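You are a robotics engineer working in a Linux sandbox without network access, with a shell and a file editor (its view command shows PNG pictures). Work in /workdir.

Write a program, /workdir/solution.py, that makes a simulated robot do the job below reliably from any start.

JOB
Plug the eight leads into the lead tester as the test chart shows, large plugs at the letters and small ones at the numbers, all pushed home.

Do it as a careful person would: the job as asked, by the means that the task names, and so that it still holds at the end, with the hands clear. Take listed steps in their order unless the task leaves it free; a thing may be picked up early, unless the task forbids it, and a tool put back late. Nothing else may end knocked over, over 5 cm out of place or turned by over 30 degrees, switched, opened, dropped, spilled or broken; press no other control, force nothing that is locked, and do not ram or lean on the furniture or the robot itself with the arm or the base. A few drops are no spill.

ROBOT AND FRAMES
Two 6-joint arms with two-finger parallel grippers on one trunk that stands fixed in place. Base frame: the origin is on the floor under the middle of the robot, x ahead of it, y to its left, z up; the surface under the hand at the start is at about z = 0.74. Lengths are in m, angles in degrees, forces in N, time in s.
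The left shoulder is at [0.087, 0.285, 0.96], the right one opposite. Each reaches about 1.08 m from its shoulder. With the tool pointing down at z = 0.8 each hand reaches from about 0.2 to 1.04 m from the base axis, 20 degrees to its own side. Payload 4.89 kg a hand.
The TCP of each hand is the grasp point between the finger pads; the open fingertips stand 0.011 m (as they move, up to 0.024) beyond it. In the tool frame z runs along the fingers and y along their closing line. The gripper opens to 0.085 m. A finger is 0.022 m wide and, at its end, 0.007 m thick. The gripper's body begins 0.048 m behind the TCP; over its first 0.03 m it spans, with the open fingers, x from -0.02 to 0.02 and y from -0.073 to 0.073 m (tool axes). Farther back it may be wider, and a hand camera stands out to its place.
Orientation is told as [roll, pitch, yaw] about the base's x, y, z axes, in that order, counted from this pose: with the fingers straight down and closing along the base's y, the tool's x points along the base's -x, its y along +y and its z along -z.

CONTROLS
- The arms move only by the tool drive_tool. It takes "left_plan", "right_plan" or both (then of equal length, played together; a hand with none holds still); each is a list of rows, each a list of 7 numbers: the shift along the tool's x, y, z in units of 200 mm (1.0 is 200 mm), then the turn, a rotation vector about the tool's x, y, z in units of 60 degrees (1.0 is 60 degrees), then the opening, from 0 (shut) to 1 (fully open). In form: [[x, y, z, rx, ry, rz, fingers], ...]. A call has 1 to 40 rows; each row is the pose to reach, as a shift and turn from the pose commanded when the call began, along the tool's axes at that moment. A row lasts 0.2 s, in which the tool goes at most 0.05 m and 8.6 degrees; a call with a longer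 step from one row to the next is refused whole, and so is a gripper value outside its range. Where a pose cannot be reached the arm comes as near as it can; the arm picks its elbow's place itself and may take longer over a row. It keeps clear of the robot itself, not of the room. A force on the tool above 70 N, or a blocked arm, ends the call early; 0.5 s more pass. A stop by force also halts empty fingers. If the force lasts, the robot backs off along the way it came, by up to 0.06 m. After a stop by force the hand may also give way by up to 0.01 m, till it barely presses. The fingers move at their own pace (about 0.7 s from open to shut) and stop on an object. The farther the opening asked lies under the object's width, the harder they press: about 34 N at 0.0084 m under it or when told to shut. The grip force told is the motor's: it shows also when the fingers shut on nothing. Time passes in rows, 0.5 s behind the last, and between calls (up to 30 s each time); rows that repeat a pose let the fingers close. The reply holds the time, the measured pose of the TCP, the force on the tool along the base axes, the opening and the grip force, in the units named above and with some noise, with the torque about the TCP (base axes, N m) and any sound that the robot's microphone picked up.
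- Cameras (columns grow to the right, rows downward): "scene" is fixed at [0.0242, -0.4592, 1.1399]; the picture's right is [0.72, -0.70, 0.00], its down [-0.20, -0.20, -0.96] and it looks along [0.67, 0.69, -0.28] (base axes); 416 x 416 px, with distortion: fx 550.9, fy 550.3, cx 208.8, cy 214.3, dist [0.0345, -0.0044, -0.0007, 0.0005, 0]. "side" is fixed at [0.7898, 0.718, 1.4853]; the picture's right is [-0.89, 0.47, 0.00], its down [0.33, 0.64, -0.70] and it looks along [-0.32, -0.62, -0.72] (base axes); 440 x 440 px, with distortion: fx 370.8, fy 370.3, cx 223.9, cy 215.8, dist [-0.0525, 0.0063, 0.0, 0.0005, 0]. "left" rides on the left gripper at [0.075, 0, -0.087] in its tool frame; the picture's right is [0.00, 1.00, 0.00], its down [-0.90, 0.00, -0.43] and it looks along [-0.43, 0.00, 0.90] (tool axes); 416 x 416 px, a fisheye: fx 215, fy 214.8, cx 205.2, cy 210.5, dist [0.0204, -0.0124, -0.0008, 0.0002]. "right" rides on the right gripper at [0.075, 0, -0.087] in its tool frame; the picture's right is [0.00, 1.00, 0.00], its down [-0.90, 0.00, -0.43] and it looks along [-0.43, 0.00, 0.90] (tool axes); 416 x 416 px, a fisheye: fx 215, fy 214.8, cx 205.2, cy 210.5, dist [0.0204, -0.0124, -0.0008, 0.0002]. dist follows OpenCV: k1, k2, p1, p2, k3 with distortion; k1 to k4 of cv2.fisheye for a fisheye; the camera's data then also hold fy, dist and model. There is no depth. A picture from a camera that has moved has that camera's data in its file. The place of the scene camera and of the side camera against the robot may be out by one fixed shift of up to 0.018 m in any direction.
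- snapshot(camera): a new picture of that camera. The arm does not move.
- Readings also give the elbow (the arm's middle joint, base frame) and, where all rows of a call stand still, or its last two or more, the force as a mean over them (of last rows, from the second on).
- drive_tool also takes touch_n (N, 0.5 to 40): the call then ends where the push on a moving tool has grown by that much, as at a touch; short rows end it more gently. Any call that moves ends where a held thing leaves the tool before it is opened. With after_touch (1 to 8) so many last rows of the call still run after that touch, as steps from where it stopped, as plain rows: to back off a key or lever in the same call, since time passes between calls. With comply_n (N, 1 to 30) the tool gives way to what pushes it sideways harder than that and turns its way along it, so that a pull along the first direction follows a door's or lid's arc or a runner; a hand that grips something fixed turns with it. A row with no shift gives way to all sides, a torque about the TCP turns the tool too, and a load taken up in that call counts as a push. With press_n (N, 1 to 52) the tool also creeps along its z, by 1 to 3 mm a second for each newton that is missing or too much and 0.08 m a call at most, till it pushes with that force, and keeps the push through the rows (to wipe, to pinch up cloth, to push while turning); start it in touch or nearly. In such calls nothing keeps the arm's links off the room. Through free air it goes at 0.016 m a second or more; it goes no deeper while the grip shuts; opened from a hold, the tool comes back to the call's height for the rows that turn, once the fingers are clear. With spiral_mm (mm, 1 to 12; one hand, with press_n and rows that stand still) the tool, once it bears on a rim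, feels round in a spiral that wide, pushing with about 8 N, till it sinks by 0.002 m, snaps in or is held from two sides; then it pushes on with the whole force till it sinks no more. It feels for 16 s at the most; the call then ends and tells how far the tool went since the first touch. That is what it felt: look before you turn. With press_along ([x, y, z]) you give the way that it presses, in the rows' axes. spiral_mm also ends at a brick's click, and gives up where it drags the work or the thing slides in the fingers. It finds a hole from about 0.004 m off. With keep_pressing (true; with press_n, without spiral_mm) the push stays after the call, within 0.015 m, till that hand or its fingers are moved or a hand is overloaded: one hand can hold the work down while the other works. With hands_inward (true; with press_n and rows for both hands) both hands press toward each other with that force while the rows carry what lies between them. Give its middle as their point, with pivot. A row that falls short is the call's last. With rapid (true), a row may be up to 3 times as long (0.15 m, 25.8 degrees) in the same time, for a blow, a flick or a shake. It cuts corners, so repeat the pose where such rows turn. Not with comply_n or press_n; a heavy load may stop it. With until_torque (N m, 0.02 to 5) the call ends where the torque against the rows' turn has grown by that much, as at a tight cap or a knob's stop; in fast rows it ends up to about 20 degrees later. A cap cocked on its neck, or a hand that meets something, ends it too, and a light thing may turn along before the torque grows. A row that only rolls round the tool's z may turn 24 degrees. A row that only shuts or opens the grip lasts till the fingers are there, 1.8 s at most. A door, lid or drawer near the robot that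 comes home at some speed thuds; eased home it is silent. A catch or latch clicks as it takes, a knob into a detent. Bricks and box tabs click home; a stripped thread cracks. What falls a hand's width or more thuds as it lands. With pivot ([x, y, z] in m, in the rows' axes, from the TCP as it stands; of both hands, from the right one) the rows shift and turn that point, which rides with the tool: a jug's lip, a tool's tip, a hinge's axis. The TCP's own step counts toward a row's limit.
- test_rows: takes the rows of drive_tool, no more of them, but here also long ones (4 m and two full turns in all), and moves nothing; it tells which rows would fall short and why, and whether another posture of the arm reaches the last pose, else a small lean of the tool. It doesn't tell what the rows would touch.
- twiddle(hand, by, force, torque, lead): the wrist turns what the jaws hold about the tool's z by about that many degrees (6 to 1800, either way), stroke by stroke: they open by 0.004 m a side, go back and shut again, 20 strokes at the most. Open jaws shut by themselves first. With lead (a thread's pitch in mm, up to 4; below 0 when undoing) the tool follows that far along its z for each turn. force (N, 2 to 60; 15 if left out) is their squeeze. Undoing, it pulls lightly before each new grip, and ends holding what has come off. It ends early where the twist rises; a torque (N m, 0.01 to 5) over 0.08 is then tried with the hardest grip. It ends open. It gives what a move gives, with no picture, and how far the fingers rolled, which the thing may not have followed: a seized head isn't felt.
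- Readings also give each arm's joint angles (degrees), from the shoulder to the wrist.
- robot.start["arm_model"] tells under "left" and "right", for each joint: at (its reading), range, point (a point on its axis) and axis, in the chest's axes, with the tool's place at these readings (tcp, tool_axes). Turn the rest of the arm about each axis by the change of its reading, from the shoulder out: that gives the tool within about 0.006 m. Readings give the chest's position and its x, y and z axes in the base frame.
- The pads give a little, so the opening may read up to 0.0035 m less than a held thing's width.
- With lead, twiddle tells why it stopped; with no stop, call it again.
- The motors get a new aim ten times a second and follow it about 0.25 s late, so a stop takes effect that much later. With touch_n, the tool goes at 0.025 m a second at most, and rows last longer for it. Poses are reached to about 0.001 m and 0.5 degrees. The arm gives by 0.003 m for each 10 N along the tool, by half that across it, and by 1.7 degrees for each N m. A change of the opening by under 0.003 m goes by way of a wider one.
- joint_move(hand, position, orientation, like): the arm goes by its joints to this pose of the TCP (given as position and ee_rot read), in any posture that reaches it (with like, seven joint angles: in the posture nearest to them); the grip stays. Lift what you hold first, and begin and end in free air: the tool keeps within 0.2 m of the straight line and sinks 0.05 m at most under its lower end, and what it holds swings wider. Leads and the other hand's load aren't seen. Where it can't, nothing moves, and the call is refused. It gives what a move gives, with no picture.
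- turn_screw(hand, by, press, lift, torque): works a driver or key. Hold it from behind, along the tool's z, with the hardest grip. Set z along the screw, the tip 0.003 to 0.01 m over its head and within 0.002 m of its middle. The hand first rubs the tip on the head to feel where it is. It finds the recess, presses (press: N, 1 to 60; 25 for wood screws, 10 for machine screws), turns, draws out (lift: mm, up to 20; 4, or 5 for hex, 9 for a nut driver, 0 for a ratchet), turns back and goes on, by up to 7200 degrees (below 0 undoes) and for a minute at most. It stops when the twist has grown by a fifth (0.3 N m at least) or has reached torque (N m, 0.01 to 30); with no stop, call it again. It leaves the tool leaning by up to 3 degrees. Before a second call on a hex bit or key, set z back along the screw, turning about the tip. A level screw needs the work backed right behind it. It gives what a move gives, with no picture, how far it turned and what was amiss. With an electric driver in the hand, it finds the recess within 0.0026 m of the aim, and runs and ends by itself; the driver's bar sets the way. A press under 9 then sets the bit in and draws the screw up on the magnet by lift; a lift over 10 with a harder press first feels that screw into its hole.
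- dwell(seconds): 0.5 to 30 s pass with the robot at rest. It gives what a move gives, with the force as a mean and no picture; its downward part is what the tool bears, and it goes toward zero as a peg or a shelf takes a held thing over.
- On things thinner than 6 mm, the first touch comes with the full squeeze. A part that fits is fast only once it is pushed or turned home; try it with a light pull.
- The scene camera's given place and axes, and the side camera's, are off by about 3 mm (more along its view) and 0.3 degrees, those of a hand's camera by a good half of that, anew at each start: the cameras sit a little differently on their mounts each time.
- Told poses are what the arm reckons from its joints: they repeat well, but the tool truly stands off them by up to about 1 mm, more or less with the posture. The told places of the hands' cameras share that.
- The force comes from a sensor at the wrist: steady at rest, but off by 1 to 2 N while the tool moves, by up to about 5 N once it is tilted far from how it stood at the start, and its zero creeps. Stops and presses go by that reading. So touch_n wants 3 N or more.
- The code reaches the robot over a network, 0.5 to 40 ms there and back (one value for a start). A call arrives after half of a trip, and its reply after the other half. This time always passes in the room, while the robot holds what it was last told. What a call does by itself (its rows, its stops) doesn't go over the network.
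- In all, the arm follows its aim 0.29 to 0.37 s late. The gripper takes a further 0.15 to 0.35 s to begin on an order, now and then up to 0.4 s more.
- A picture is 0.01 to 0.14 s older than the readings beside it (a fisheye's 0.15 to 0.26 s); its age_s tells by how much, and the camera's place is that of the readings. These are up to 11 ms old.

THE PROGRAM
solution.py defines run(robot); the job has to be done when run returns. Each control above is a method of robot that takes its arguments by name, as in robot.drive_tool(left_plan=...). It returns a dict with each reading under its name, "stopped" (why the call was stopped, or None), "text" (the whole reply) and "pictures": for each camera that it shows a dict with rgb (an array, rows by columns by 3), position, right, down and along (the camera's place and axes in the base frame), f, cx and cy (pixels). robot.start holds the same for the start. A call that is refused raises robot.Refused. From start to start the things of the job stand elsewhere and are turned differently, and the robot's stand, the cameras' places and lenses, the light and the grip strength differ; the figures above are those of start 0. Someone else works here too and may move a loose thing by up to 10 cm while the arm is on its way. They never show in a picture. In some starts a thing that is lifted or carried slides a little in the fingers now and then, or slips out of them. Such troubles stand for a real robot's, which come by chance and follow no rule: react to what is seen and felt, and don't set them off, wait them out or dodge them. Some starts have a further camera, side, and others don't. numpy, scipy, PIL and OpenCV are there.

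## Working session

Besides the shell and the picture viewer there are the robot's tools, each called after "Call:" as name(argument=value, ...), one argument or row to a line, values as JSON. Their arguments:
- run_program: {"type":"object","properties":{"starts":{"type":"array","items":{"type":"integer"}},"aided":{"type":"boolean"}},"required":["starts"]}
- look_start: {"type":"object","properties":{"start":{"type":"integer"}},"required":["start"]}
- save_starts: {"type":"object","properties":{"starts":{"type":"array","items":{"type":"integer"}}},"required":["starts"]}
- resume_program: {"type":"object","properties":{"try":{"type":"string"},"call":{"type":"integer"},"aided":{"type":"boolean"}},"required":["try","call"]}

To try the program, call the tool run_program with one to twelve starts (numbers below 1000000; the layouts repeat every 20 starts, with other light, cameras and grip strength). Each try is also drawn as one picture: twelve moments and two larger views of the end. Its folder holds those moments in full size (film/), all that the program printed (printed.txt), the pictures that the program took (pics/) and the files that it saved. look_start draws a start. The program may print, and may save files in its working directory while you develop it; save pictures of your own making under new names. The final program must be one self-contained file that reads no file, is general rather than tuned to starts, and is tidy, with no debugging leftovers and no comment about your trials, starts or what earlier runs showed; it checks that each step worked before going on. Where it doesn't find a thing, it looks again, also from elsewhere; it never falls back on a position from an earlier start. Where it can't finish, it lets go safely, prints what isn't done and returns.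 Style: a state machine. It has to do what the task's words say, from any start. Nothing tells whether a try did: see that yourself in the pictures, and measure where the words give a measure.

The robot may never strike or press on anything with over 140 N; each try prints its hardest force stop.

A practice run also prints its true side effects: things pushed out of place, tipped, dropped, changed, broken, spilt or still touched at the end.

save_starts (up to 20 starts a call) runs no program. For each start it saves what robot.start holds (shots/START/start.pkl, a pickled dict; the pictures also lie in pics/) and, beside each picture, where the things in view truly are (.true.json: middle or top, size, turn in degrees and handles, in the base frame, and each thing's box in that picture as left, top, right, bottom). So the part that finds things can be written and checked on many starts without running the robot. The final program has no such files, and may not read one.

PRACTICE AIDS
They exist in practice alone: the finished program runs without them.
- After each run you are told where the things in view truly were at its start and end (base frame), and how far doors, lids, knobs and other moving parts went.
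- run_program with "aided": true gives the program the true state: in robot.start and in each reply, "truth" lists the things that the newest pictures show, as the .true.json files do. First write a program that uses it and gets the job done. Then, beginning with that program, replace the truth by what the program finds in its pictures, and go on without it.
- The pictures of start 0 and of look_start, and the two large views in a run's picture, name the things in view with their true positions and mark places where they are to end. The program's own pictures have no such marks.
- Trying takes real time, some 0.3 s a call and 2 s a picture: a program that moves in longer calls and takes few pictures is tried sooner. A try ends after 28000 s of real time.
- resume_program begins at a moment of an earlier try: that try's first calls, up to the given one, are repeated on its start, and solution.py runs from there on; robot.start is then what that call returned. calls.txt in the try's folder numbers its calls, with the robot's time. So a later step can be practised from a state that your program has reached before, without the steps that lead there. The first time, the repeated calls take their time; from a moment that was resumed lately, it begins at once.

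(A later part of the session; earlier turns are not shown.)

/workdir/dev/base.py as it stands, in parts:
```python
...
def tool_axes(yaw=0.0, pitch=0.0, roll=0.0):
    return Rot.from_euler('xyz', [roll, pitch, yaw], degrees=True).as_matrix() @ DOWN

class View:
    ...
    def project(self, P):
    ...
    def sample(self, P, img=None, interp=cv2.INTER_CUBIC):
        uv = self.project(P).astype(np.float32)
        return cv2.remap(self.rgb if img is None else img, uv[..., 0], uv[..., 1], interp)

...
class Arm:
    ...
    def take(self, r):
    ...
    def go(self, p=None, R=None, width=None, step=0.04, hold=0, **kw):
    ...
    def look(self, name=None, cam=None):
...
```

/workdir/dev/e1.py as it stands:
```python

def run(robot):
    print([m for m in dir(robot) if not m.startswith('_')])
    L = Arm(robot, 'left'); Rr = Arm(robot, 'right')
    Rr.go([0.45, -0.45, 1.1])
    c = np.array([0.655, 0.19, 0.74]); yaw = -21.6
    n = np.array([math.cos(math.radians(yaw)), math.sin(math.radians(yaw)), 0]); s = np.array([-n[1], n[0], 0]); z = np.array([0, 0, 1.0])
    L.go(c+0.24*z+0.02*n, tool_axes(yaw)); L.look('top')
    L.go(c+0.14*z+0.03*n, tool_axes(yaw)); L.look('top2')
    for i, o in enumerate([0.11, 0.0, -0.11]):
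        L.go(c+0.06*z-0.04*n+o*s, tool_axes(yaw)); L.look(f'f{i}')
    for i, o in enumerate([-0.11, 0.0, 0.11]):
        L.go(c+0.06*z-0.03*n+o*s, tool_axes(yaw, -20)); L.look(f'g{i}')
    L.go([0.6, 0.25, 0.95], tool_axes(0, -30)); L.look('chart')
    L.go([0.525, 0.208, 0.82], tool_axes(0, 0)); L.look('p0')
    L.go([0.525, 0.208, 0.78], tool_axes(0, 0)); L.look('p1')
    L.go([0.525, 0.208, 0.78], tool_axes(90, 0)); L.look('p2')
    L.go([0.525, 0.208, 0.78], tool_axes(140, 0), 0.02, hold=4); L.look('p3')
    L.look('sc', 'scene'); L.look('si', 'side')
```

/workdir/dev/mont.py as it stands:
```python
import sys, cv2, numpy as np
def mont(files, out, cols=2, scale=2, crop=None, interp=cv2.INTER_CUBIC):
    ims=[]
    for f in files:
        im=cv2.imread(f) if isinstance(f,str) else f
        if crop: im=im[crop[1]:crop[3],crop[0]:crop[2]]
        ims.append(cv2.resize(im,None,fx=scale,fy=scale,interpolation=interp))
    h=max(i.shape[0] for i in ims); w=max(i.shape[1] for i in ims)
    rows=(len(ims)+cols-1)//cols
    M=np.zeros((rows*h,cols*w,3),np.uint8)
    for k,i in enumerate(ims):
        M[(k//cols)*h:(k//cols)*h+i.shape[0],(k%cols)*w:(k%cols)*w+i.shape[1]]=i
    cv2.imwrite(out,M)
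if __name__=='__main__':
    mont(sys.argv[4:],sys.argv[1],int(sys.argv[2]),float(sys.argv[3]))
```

Call:
run_program(
  starts=[0],
  aided=true,
)

```text
start 0: the program crashed; ended at 5 s after 3 calls; force stops 0; side effects: none; picture: runs/002_start0/film.png
truly, at the start (base frame, m): red test lead middle [0.59, 0.415, 0.743]; red lead large plug middle [0.692, 0.405, 0.747], turned -114.0 degrees; red lead small plug middle [0.635, 0.398, 0.746], turned -114.0 degrees; orange test lead middle [0.514, -0.019, 0.743]; orange lead large plug middle [0.611, -0.041, 0.747], turned -128.0 degrees; orange lead small plug middle [0.553, -0.035, 0.746], turned -128.0 degrees; yellow test lead middle [0.425, 0.185, 0.743]; yellow lead large plug middle [0.525, 0.208, 0.747], turned -83.0 degrees; yellow lead small plug middle [0.48, 0.173, 0.746], turned -83.0 degrees; green test lead middle [0.435, 0.012, 0.743]; green lead large plug middle [0.534, 0.038, 0.747], turned -82.0 degrees; green lead small plug middle [0.49, 0.001, 0.746], turned -82.0 degrees; blue test lead middle [0.492, 0.466, 0.743]; blue lead large plug middle [0.594, 0.457, 0.747], turned -102.0 degrees; blue lead small plug middle [0.539, 0.437, 0.746], turned -102.0 degrees; purple test lead middle [0.426, 0.102, 0.743]
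truly, at the end (base frame, m): red test lead middle [0.59, 0.415, 0.743]; red lead large plug middle [0.692, 0.405, 0.747], turned -114.0 degrees; red lead small plug middle [0.635, 0.398, 0.746], turned -114.0 degrees; orange test lead middle [0.514, -0.019, 0.743]; orange lead large plug middle [0.611, -0.041, 0.747], turned -128.0 degrees; orange lead small plug middle [0.553, -0.035, 0.746], turned -128.0 degrees; yellow test lead middle [0.425, 0.185, 0.743]; yellow lead large plug middle [0.525, 0.208, 0.747], turned -83.0 degrees; yellow lead small plug middle [0.48, 0.173, 0.746], turned -83.0 degrees; green test lead middle [0.435, 0.012, 0.743]; green lead large plug middle [0.534, 0.038, 0.747], turned -82.0 degrees; green lead small plug middle [0.49, 0.001, 0.746], turned -82.0 degrees; blue test lead middle [0.492, 0.466, 0.743]; blue lead large plug middle [0.594, 0.457, 0.747], turned -102.0 degrees; blue lead small plug middle [0.539, 0.437, 0.746], turned -102.0 degrees; purple test lead middle [0.426, 0.102, 0.743]
['Refused', 'start']
go t=2.8 real=2.3 want=[ 0.45 -0.45  1.1 ] got=[ 0.4491 -0.4497  1.1005] rot=[0.2, -0.1, 0.0] F=[ 0.9 -0.1 -0.5] T=[0.01, 0.15, -0.01] w=0.0851 gf=0.1 stop=None pics=[]
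go t=4.8 real=1.4 want=[0.6736 0.1826 0.98  ] got=[0.6735 0.1813 0.9799] rot=[0.0, -0.1, -21.6] F=[ 0.7 -0.9  1. ] T=[0.11, 0.12, -0.01] w=0.0851 gf=0.1 stop=None pics=[]
Traceback (most recent call last):
  File "solution.py", line 117, in run
    L.go(c+0.24*z+0.02*n, tool_axes(yaw)); L.look('top')
                                           ~~~~~~^^^^^^^
  File "solution.py", line 105, in look
    r = self.take(self.robot.snapshot(camera=cam))
  File "solution.py", line 75, in take
    self.p = np.array(r[s+'_position'], float)
                      ~^^^^^^^^^^^^^^^
KeyError: 'left_position'
```

```bash
cd /workdir; python3 - <<'E'
s=open('dev/base.py').read()
s=s.replace("r = self.take(self.robot.snapshot(camera=cam))\n        print('look', name, round(time.time()-t0, 1), r['t'])","r = dict(self.robot.snapshot(camera=cam))\n        print('look', name, round(time.time()-t0, 1), list(r), r['text'][:200])\n        r['last'] = {k: v for k, v in self.r.items() if k != 'pictures'}")
open('dev/base.py','w').write(s)
E
cat dev/base.py dev/e1.py > solution.py
```

```text
(no output)
```

Call:
run_program(
  starts=[0],
  aided=true,
)

```text
start 0: the program ran to its end; ended at 25 s after 29 calls; force stops 0; side effects: none; picture: runs/003_start0/film.png
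truly, at the start (base frame, m): red test lead middle [0.59, 0.415, 0.743]; red lead large plug middle [0.692, 0.405, 0.747], turned -114.0 degrees; red lead small plug middle [0.635, 0.398, 0.746], turned -114.0 degrees; orange test lead middle [0.514, -0.019, 0.743]; orange lead large plug middle [0.611, -0.041, 0.747], turned -128.0 degrees; orange lead small plug middle [0.553, -0.035, 0.746], turned -128.0 degrees; yellow test lead middle [0.425, 0.185, 0.743]; yellow lead large plug middle [0.525, 0.208, 0.747], turned -83.0 degrees; yellow lead small plug middle [0.48, 0.173, 0.746], turned -83.0 degrees; green test lead middle [0.435, 0.012, 0.743]; green lead large plug middle [0.534, 0.038, 0.747], turned -82.0 degrees; green lead small plug middle [0.49, 0.001, 0.746], turned -82.0 degrees; blue test lead middle [0.492, 0.466, 0.743]; blue lead large plug middle [0.594, 0.457, 0.747], turned -102.0 degrees; blue lead small plug middle [0.539, 0.437, 0.746], turned -102.0 degrees; purple test lead middle [0.426, 0.102, 0.743]
truly, at the end (base frame, m): red test lead middle [0.59, 0.415, 0.743]; red lead large plug middle [0.692, 0.405, 0.747], turned -114.0 degrees; red lead small plug middle [0.635, 0.398, 0.746], turned -114.0 degrees; orange test lead middle [0.514, -0.019, 0.743]; orange lead large plug middle [0.611, -0.041, 0.747], turned -128.0 degrees; orange lead small plug middle [0.553, -0.035, 0.746], turned -128.0 degrees; yellow test lead middle [0.425, 0.185, 0.743]; yellow lead large plug middle [0.525, 0.208, 0.747], turned -83.0 degrees; yellow lead small plug middle [0.48, 0.173, 0.746], turned -83.0 degrees; green test lead middle [0.435, 0.012, 0.743]; green lead large plug middle [0.534, 0.038, 0.747], turned -82.0 degrees; green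 lead small plug middle [0.49, 0.001, 0.746], turned -82.0 degrees; blue test lead middle [0.492, 0.466, 0.743]; blue lead large plug middle [0.594, 0.457, 0.747], turned -102.0 degrees; blue lead small plug middle [0.539, 0.437, 0.746], turned -102.0 degrees; purple test lead middle [0.426, 0.102, 0.743]
9.1 real=0.9 want=[0.6178 0.2047 0.8   ] got=[0.6168 0.2039 0.8001] rot=[0.1, 0.0, -21.6] F=[ 0.2 -0.2 -0.2] T=[0.04, 0.03, -0.01] w=0.0851 gf=0.0 stop=None pics=[]
look f1 1.1 ['stopped', 'text', 'taken', 'truth', 'pictures'] taken
go t=10.3 real=0.9 want=[0.5773 0.1024 0.8   ] got=[0.5773 0.1029 0.8   ] rot=[0.1, 0.2, -21.5] F=[0.8 0.2 0.7] T=[-0.01, 0.1, 0.0] w=0.0851 gf=0.1 stop=None pics=[]
look f2 1.1 ['stopped', 'text', 'taken', 'truth', 'pictures'] taken
go t=11.6 real=0.8 want=[0.5866 0.0988 0.8   ] got=[0.5871 0.0988 0.7999] rot=[-0.2, -19.8, -21.5] F=[ 0.3 -0.6 -0.4] T=[0.05, 0.02, -0.02] w=0.0851 gf=0.1 stop=None pics=[]
look g0 1.4 ['stopped', 'text', 'taken', 'truth', 'pictures'] taken
go t=13.0 real=0.9 want=[0.6271 0.201  0.8   ] got=[0.6274 0.201  0.8004] rot=[-0.1, -20.2, -21.8] F=[ 0.8 -1.   0.2] T=[0.11, 0.09, 0.01] w=0.0851 gf=0.0 stop=None pics=[]
look g1 1.0 ['stopped', 'text', 'taken', 'truth', 'pictures'] taken
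go t=14.2 real=0.8 want=[0.6676 0.3033 0.8   ] got=[0.667  0.3034 0.7993] rot=[-0.3, -20.1, -21.8] F=[ 0.1 -1.4 -0.2] T=[0.18, -0.03, 0.03] w=0.0851 gf=0.1 stop=None pics=[]
look g2 0.9 ['stopped', 'text', 'taken', 'truth', 'pictures'] taken
go t=15.9 real=1.2 want=[0.6  0.25 0.95] got=[0.6001 0.2486 0.9503] rot=[0.5, -30.3, -0.1] F=[-0.2 -0.7 -0.1] T=[0.07, -0.07, 0.0] w=0.0851 gf=0.0 stop=None pics=[]
look chart 1.0 ['stopped', 'text', 'taken', 'truth', 'pictures'] taken
go t=17.6 real=1.0 want=[0.525 0.208 0.82 ] got=[0.5244 0.207  0.8208] rot=[-0.1, 0.1, 0.4] F=[ 0.6 -0.6  0.1] T=[0.1, 0.11, 0.0] w=0.0851 gf=0.0 stop=None pics=[]
look p0 1.1 ['stopped', 'text', 'taken', 'truth', 'pictures'] taken
go t=18.6 real=0.7 want=[0.525 0.208 0.78 ] got=[0.5249 0.2085 0.7799] rot=[-0.1, 0.2, -0.1] F=[ 0.  -1.7  1.2] T=[0.24, 0.03, 0.0] w=0.0851 gf=0.1 stop=None pics=[]
look p1 0.9 ['stopped', 'text', 'taken', 'truth', 'pictures'] taken
go t=21.9 real=1.8 want=[0.525 0.208 0.78 ] got=[0.5254 0.2077 0.7795] rot=[0.0, 0.1, 90.1] F=[ 0.5 -0.4 -0.3] T=[0.04, 0.07, 0.01] w=0.0851 gf=0.0 stop=None pics=[]
look p2 1.3 ['stopped', 'text', 'taken', 'truth', 'pictures'] taken
go t=24.8 real=1.5 want=[0.525 0.208 0.78 ] got=[0.5254 0.2077 0.7795] rot=[-0.4, 0.0, 139.6] F=[ 0.  -0.8  0.7] T=[0.12, -0.01, -0.01] w=0.02 gf=0.1 stop=None pics=[]
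look p3 1.6 ['stopped', 'text', 'taken', 'truth', 'pictures'] taken
look sc 0.6 ['stopped', 'text', 'taken', 'truth', 'pictures'] taken
look si 1.0 ['stopped', 'text', 'taken', 'truth', 'pictures'] taken
```

```bash
cd /workdir; ls runs/003_start0 runs/003_start0/pics; cat runs/003_start0/calls.txt | head; cat > dev/lv.py <<'E'
import sys,pickle; sys.path.insert(0,'/workdir/dev')
from base import *
from mont import mont
def load(run,name):
    r=pickle.load(open(f'/workdir/runs/{run}/v_{name}.pkl','rb'))
    v=View(list(r['pictures'].values())[0]); v.r=r
    return v
E
python3 - <<'E'
import sys; sys.path.insert(0,'dev')
from lv import *
mont([load('003_start0',n).rgb[::-1,::-1,::-1] for n in 'top top2 f1 g1 chart p0'.split()],'v/a.png',3,1.6)
mont([load('003_start0',n).rgb[::-1,::-1,::-1] for n in 'p1 p2 p3 sc'.split()],'v/b.png',2,2)
E
```

```text
runs/003_start0:
calls.txt
film
film.png
pics
printed.txt
solution.py
v_chart.pkl
v_f0.pkl
v_f1.pkl
v_f2.pkl
v_g0.pkl
v_g1.pkl
v_g2.pkl
v_p0.pkl
v_p1.pkl
v_p2.pkl
v_p3.pkl
v_sc.pkl
v_si.pkl
v_top.pkl
v_top2.pkl

runs/003_start0/pics:
000_left.json
000_left.png
000_right.json
000_right.png
000_scene.json
000_scene.png
000_side.json
000_side.png
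003_left.json
003_left.png
006_left.json
006_left.png
008_left.json
008_left.png
010_left.json
010_left.png
012_left.json
012_left.png
015_left.json
015_left.png
017_left.json
017_left.png
019_left.json
019_left.png
021_left.json
021_left.png
024_left.json
024_left.png
026_left.json
026_left.png
028_left.json
028_left.png
031_left.json
031_left.png
032_scene.json
032_scene.png
033_side.json
033_side.png
1 2.8 s drive_tool
2 4.8 s drive_tool
3 4.8 s snapshot
4 6.1 s drive_tool
5 6.1 s snapshot
6 7.7 s drive_tool
7 7.7 s snapshot
8 9.1 s drive_tool
9 9.1 s snapshot
10 10.3 s drive_tool
```

View /workdir/v/a.png

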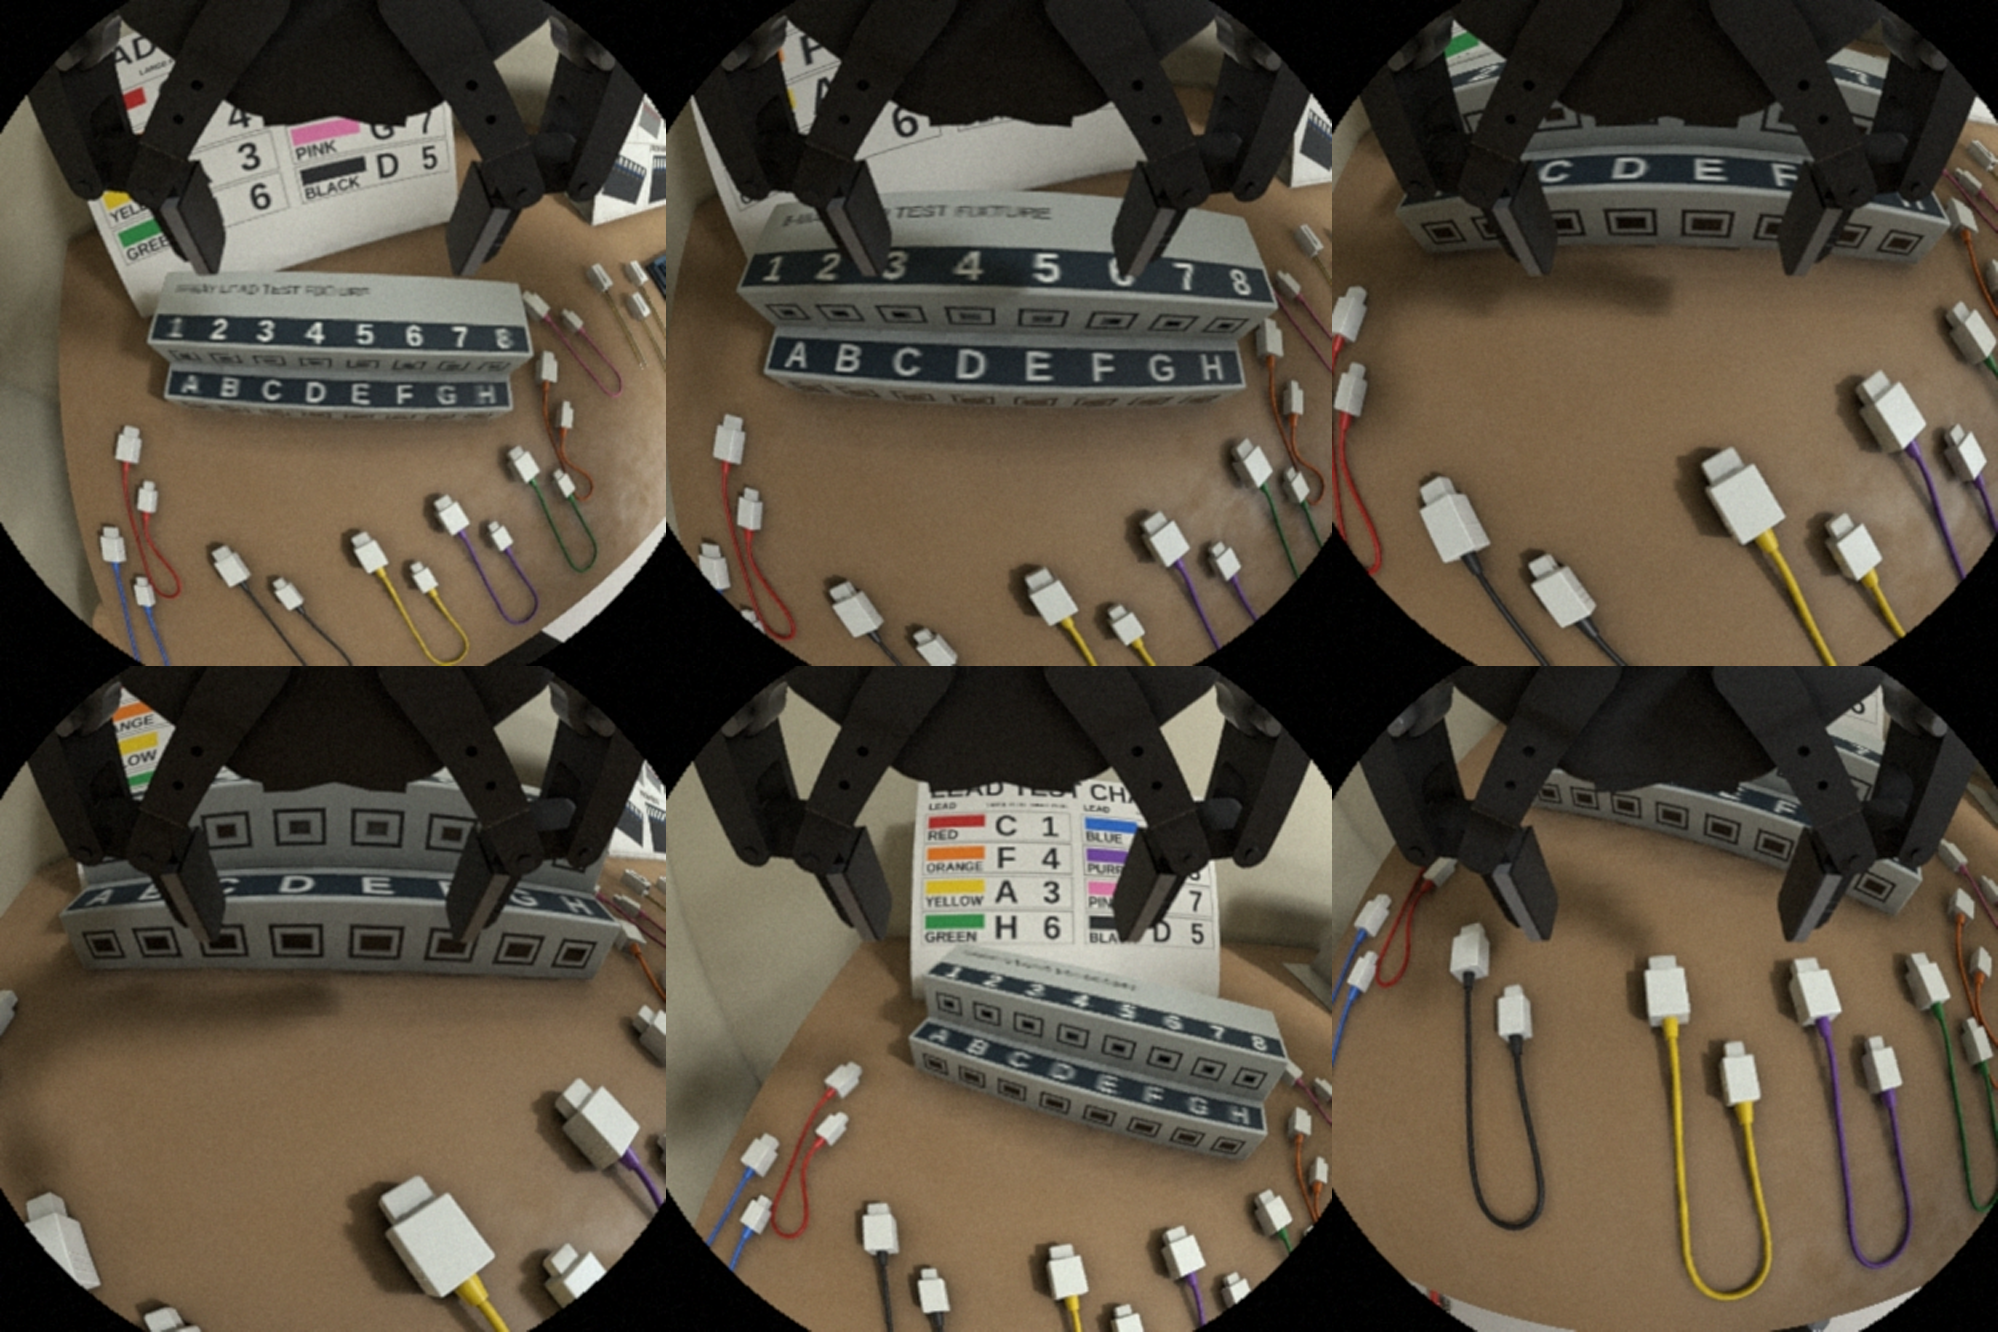

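View /workdir/v/b.png

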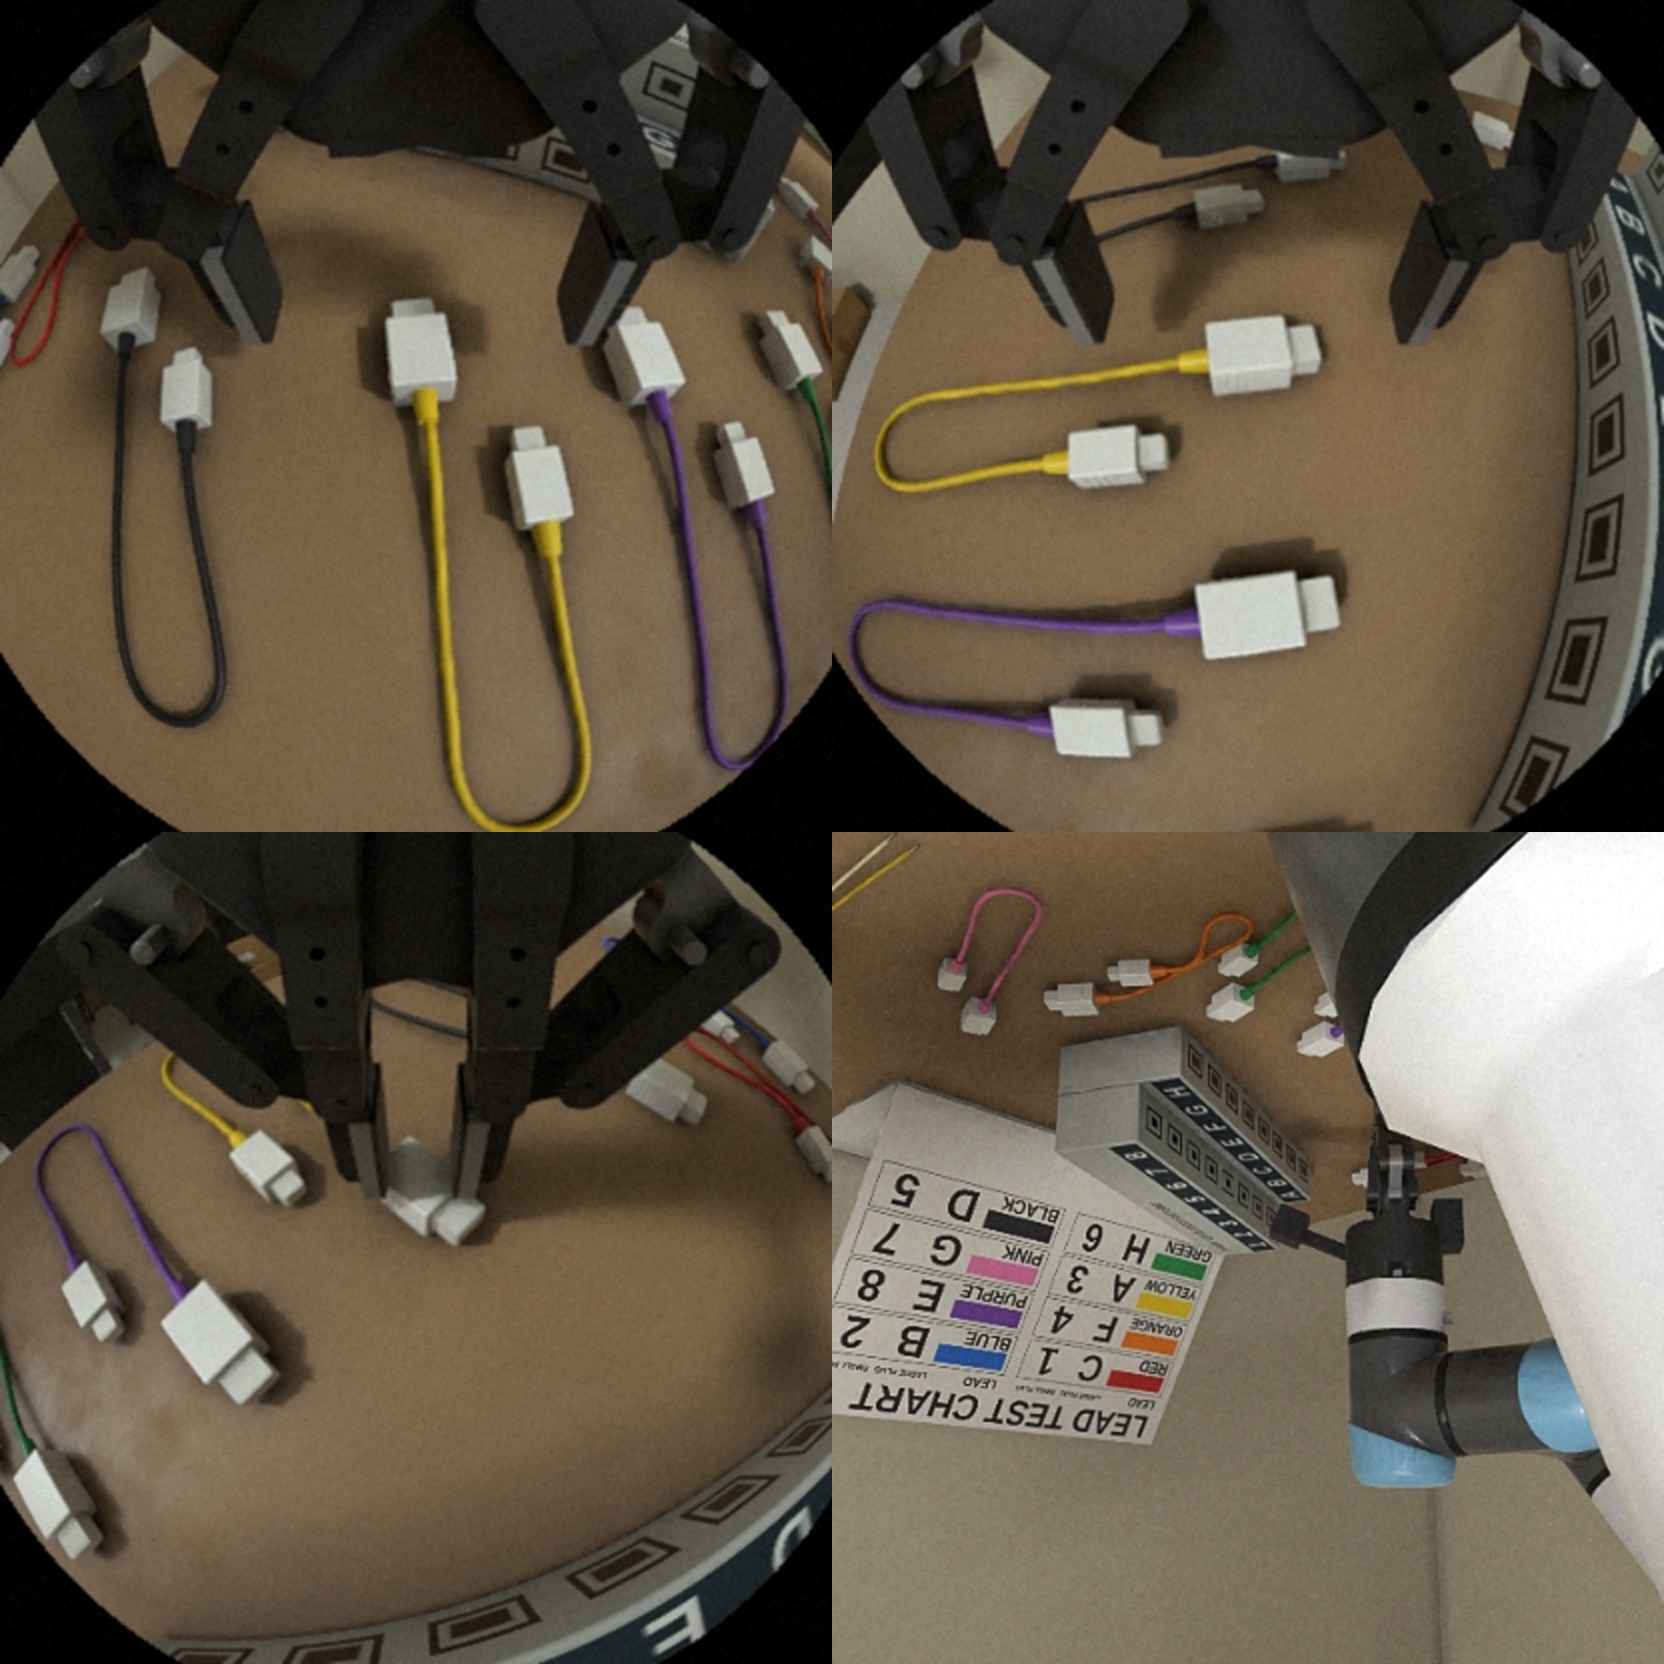

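```bash
cd /workdir; cat > dev/m1.py <<'E'
import sys; sys.path.insert(0,'dev')
from lv import *
from scipy.optimize import minimize
R='003_start0'
V={n:load(R,n) for n in 'top top2 f0 f1 f2 g0 g1 g2 chart p0 p1 p2 p3'.split()}
c=np.array([0.655,0.19,0.74]); yaw=-21.6
def frame(yaw):
    n=np.array([math.cos(math.radians(yaw)),math.sin(math.radians(yaw)),0]); return n,np.array([-n[1],n[0],0])
def front(v,d,yaw,z0=-0.005,z1=0.05,res=0.0002,half=0.17):
    n,s=frame(yaw)
    S,Z=np.meshgrid(np.arange(half,-half,-res),np.arange(z1,z0,-res))
    return v.sample(c+n*d+S[...,None]*s+Z[...,None]*[0,0,1])
def top(v,z,yaw,d0=-0.02,d1=0.12,res=0.0002,half=0.17):
    n,s=frame(yaw)
    S,D=np.meshgrid(np.arange(half,-half,-res),np.arange(d1,d0,-res))
    return v.sample(c+n*D[...,None]+S[...,None]*s+[0,0,z])
if __name__=='__main__':
    ims=[front(V[n],0.003,yaw) for n in 'f0 f1 g0 g1 g2 chart'.split()]
    cv2.imwrite('v/a.png',np.clip(np.vstack(ims)[...,::-1]*1.6,0,255))
E
python3 dev/m1.py
```

```text
[ WARN:0@0.725] global loadsave.cpp:1063 imwrite_ Unsupported depth image for selected encoder is fallbacked to CV_8U.
```

View /workdir/v/a.png

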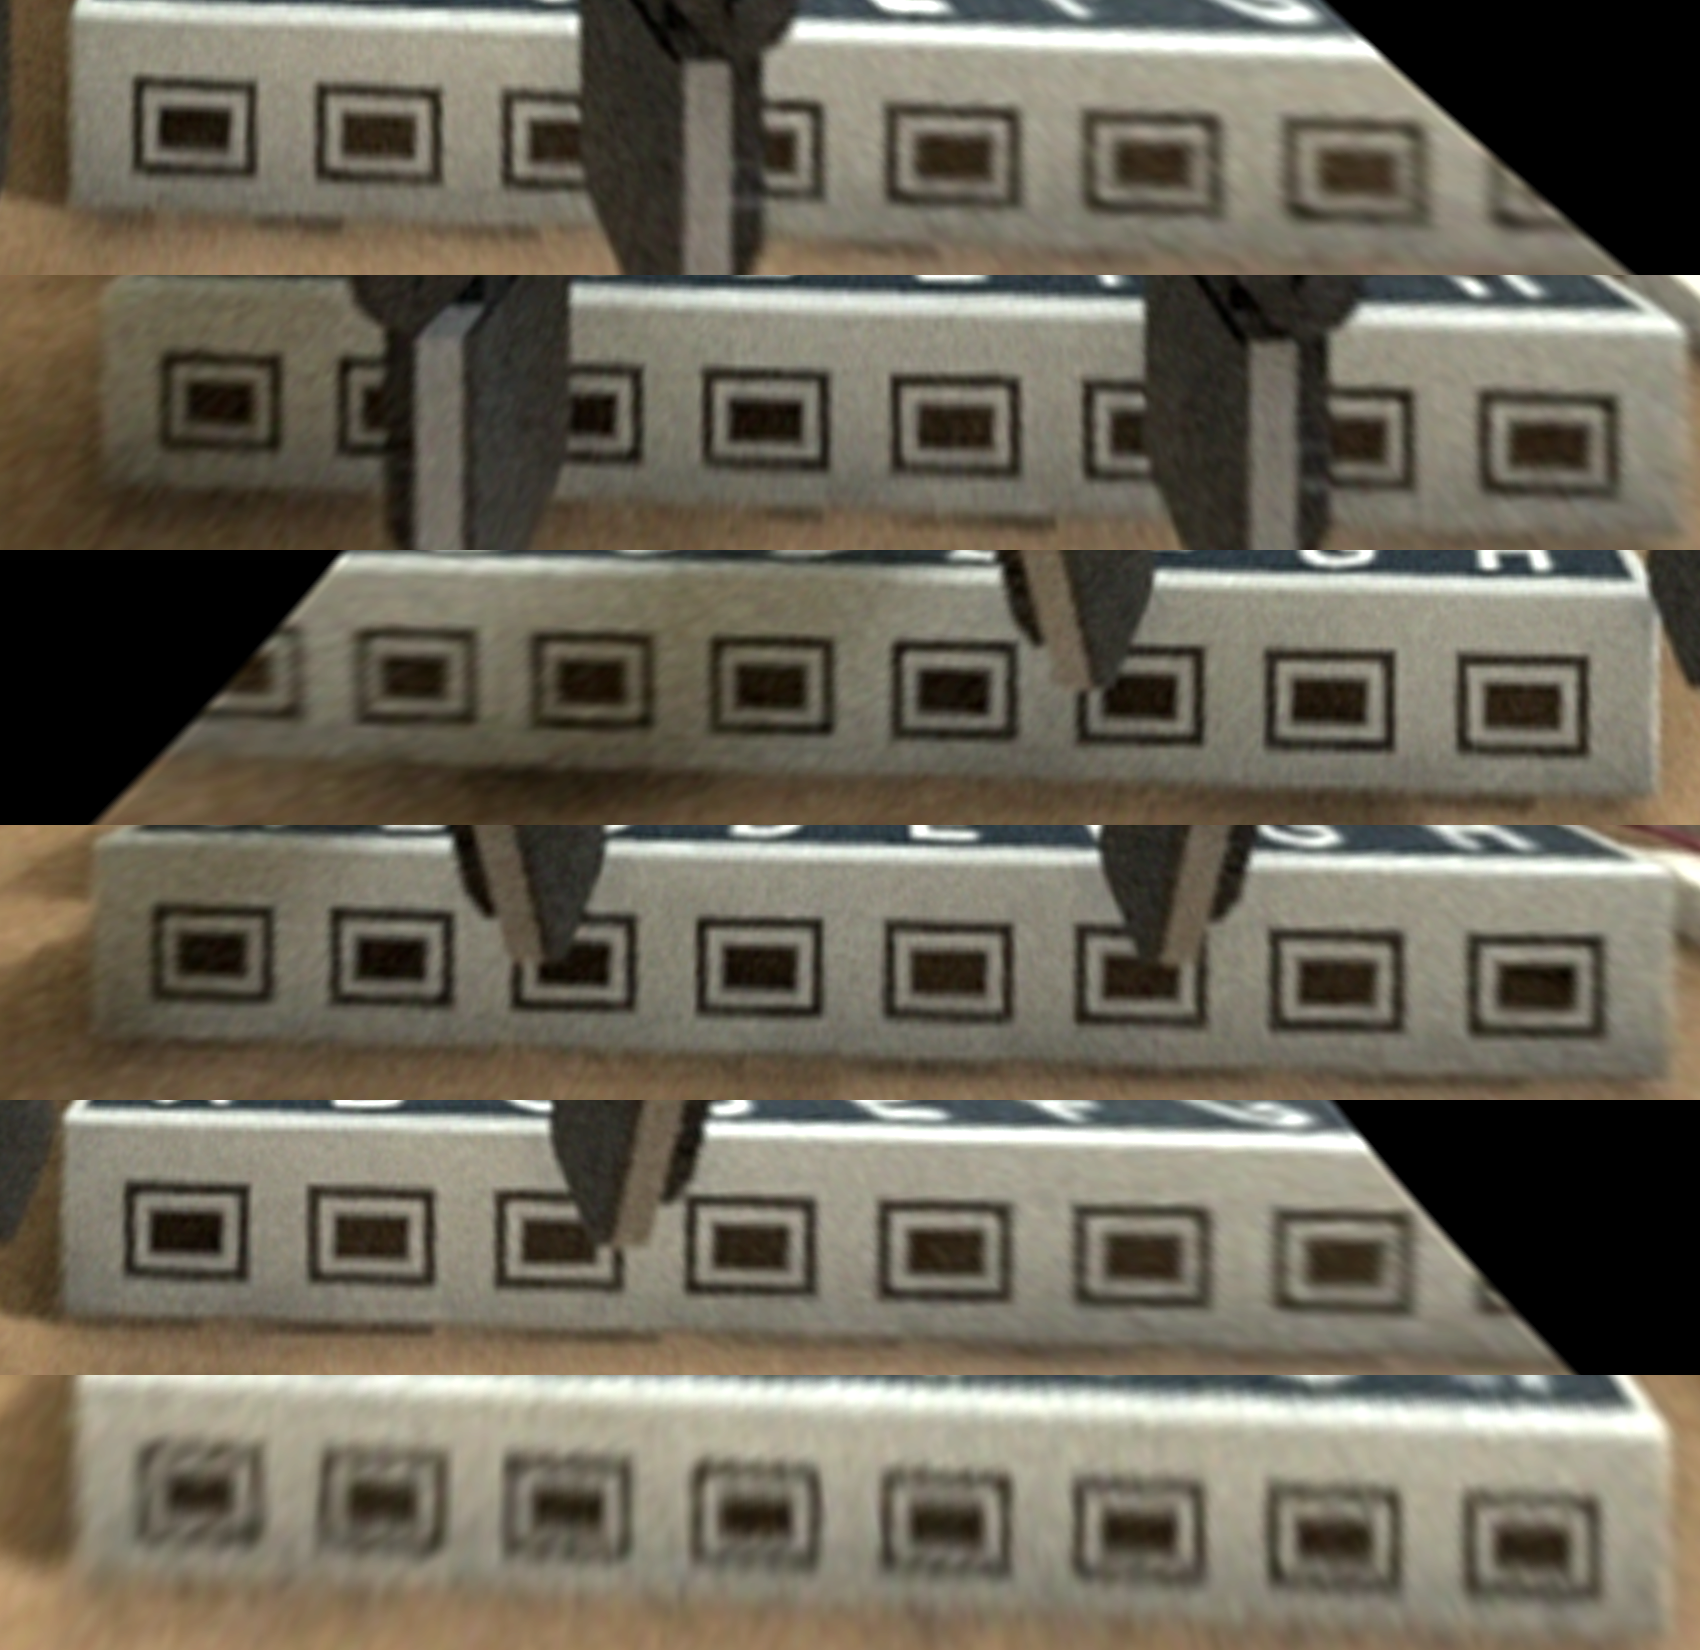

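```bash
cd /workdir; cat > dev/m2.py <<'E'
import sys; sys.path.insert(0,'dev')
from m1 import *
from scipy.optimize import least_squares
def templ(ow,oh,lw,hw,hh,res,pad=0.004,blur=0.0006):
    xs=np.arange(-round((ow/2+pad)/res),round((ow/2+pad)/res)+1)*res
    zs=np.arange(-round((oh/2+pad)/res),round((oh/2+pad)/res)+1)*res
    from scipy.special import erf
    b=lambda x,w:0.5*(erf((x+w/2)/blur/1.414)-erf((x-w/2)/blur/1.414))
    box=lambda w,h:np.outer(b(zs,h),b(xs,w))
    return (1-(box(ow,oh)-box(ow-2*lw,oh-2*lw))-box(hw,hh)).astype(np.float32)
res=0.0002
def detect(v,d,yaw,z0,z1,T):
    n,s=frame(yaw)
    im=front(v,d,yaw,z0,z1).astype(np.float32).mean(2)
    sc=cv2.matchTemplate(im,T,cv2.TM_CCOEFF_NORMED)
    out=[]
    mx=cv2.dilate(sc,np.ones((61,61)))
    for y,x in zip(*np.nonzero((sc==mx)&(sc>0.72))):
        S=0.17-(x+T.shape[1]//2)*res; Z=z1-(y+T.shape[0]//2)*res
        out.append((round(3.5-S/0.0375),v.project(c+n*d+S*s+[0,0,Z]),sc[y,x]))
    return out
obs=[]
TL=templ(0.0255,0.0205,0.002,0.0145,0.009,res); TS=templ(0.0215,0.018,0.002,0.0105,0.007,res)
for nme,v in V.items():
    if nme in('top','p2','p3'): continue
    a=detect(v,0.003,-22.8,-0.01,0.05,TL)
    b=detect(v,0.033,-22.8,0.04,0.1,TS)
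    print(nme,[(k,round(float(s),2)) for k,_,s in a],[(k,round(float(s),2)) for k,_,s in b])
    obs+=[(nme,0,k,uv) for k,uv,_ in a]+[(nme,1,k,uv) for k,uv,_ in b]
import copy
def resid(x):
    n,s=frame(x[2]); r=[]
    for nme,t,k,uv in obs:
        v=copy.copy(V[nme]); v.pos=v.pos+v.R.T@x[7:10]; v.R=Rot.from_rotvec(x[10:13]).as_matrix()@v.R
        P=np.array([x[0],x[1],0])+s*(3.5-k)*x[3]+n*x[4]*t+[0,0,x[5+t]]
        r.append(v.project(P)-uv)
    return np.concatenate([np.ravel(r)/0.2,x[7:10]/0.002,x[10:13]/0.003])
x0=np.array([0.657,0.19,-22.8,0.0375,0.03,0.76,0.81]+[0]*6)
o=least_squares(resid,x0,loss='soft_l1',x_scale=[1e-3,1e-3,.3]+[1e-3]*10)
print(o.x.round(5), np.std(o.fun[:-6])*0.2); print(np.sqrt(np.diag(np.linalg.inv(o.jac.T@o.jac))).round(5))
for ob,r in zip(obs,o.fun[:-6].reshape(-1,2)*0.2): print(ob[:3],r.round(2),end='; ')
np.save('dev/x0.npy',o.x)
E
python3 dev/m2.py
```

```text
top2 [] [(0, 0.78), (1, 0.76)]
f0 [(0, 0.92), (1, 0.92), (4, 0.9), (5, 0.89), (6, 0.84)] []
f1 [(0, 0.89), (3, 0.93), (4, 0.94), (7, 0.91)] []
f2 [(1, 0.77), (2, 0.85), (3, 0.87), (5, 0.73), (6, 0.94), (7, 0.95)] [(1, 0.73)]
g0 [(1, 0.82), (2, 0.85), (3, 0.91), (4, 0.88), (5, 0.81), (6, 0.94), (7, 0.94)] [(1, 0.76)]
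g1 [(0, 0.91), (1, 0.91), (2, 0.78), (3, 0.95), (4, 0.94), (5, 0.77), (6, 0.94), (7, 0.93)] []
g2 [(0, 0.94), (1, 0.94), (2, 0.74), (3, 0.88), (4, 0.93), (5, 0.91), (6, 0.82)] []
chart [(0, 0.79), (1, 0.81), (2, 0.83), (3, 0.84), (4, 0.85), (5, 0.86), (6, 0.85), (7, 0.85)] []
p0 [(1, 0.83), (2, 0.8), (3, 0.9), (4, 0.92), (5, 0.81), (7, 0.84)] []
p1 [] []
[ 6.5731e-01  1.8780e-01 -2.3136e+01  3.8350e-02  3.3940e-02  7.6285e-01
  8.0963e-01 -8.0000e-04 -8.9000e-04 -3.8700e-03  9.5900e-03 -1.6800e-03
  5.5700e-03] 0.4758325734611236
[4.100e-04 9.100e-04 5.018e-02 3.000e-05 2.800e-04 4.100e-04 5.500e-04
 9.700e-04 4.800e-04 3.100e-04 2.020e-03 9.500e-04 5.200e-04]
('top2', 1, 0) [ 1.05 -0.05]; ('top2', 1, 1) [ 1.05 -0.05]; ('f0', 0, 0) [ 1.25 -0.66]; ('f0', 0, 1) [ 1.24 -0.35]; ('f0', 0, 4) [ 0.41 -0.18]; ('f0', 0, 5) [ 0.03 -0.16]; ('f0', 0, 6) [-0.28 -0.02]; ('f1', 0, 0) [ 0.96 -0.11]; ('f1', 0, 3) [ 1.21 -0.39]; ('f1', 0, 4) [ 1.13 -0.43]; ('f1', 0, 7) [ 1.1  -0.61]; ('f2', 0, 1) [0.18 0.55]; ('f2', 0, 2) [0.21 0.54]; ('f2', 0, 3) [0.11 0.38]; ('f2', 0, 5) [0.15 0.26]; ('f2', 0, 6) [0.2  0.18]; ('f2', 0, 7) [0.17 0.09]; ('f2', 1, 1) [-0.14  0.35]; ('g0', 0, 1) [-0.58 -0.17]; ('g0', 0, 2) [-0.71 -0.35]; ('g0', 0, 3) [-0.92 -0.38]; ('g0', 0, 4) [-0.94 -0.22]; ('g0', 0, 5) [-1.09 -0.46]; ('g0', 0, 6) [-1.12 -0.5 ]; ('g0', 0, 7) [-1.1  -0.52]; ('g0', 1, 1) [-0.9  -0.31]; ('g1', 0, 0) [-0.56  0.19]; ('g1', 0, 1) [-0.48  0.21]; ('g1', 0, 2) [-0.4   0.01]; ('g1', 0, 3) [-0.19  0.22]; ('g1', 0, 4) [-0.05  0.23]; ('g1', 0, 5) [-0.14  0.02]; ('g1', 0, 6) [0.15 0.04]; ('g1', 0, 7) [0.15 0.04]; ('g2', 0, 0) [-0.69  0.01]; ('g2', 0, 1) [-0.54  0.01]; ('g2', 0, 2) [-0.14  0.04]; ('g2', 0, 3) [-0.12  0.24]; ('g2', 0, 4) [-0.09  0.24]; ('g2', 0, 5) [-0.1   0.22]; ('g2', 0, 6) [-0.3   0.34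]; ('chart', 0, 0) [ 0.11 -0.1 ]; ('chart', 0, 1) [ 0.11 -0.05]; ('chart', 0, 2) [ 0.12 -0.1 ]; ('chart', 0, 3) [ 0.14 -0.04]; ('chart', 0, 4) [ 0.2  -0.07]; ('chart', 0, 5) [ 0.14 -0.14]; ('chart', 0, 6) [ 0.07 -0.11]; ('chart', 0, 7) [-0.06 -0.17]; ('p0', 0, 1) [0.1  0.47]; ('p0', 0, 2) [0.15 0.64]; ('p0', 0, 3) [0.04 0.5 ]; ('p0', 0, 4) [0.14 0.4 ]; ('p0', 0, 5) [-0.25  0.27]; ('p0', 0, 7) [0.07 0.37]; 
```

```bash
cd /workdir; cat > dev/e2.py <<'E'

def run(robot):
    L = Arm(robot, 'left'); Rr = Arm(robot, 'right')
    Rr.go([0.45, -0.45, 1.1])
    c = np.array([0.657, 0.188, 0.74]); yaw = -23
    n = np.array([math.cos(math.radians(yaw)), math.sin(math.radians(yaw)), 0]); s = np.array([-n[1], n[0], 0]); z = np.array([0, 0, 1.0])
    def see(name):
        for i in range(3):
            r = L.take(robot.dwell(seconds=0.5)); print('   dwell', r['t'], L.p, r['left_ee_rot'], L.F)
        L.look(name)
    L.go(c+0.24*z+0.02*n, tool_axes(yaw)); see('top')
    L.go(c+0.14*z+0.03*n, tool_axes(yaw)); see('top2')
    for i, o in enumerate([0.11, 0.0, -0.11]):
        L.go(c+0.05*z-0.03*n+o*s, tool_axes(yaw)); see(f'f{i}')
    for i, o in enumerate([-0.11, 0.0, 0.11]):
        L.go(c+0.09*z-0.0*n+o*s, tool_axes(yaw, -20)); see(f'g{i}')
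    L.go(c+0.11*z-0.02*n, tool_axes(yaw+40, -10)); see(f'h0')
    L.go(c+0.11*z-0.02*n, tool_axes(yaw-40, -10)); see(f'h1')
    L.go(c+0.11*z-0.02*n, tool_axes(yaw, -30)); see(f'h2')
    L.go([0.6, 0.25, 0.95], tool_axes(0, -30)); see('chart')
    L.go([0.525, 0.208, 0.82], tool_axes(0, 0)); see('p0')
    L.go([0.525, 0.208, 0.78], tool_axes(0, 0)); see('p1')
    L.go([0.525, 0.208, 0.78], tool_axes(90, 0)); see('p2')
    L.go([0.5, 0.24, 0.78], tool_axes(140, 0), 0.02, hold=4); see('p3')
    L.go([0.5, 0.24, 0.78], tool_axes(140, 0), 0.0, hold=4); see('p4')
E
cat dev/base.py dev/e2.py > solution.py
```

```text
(no output)
```

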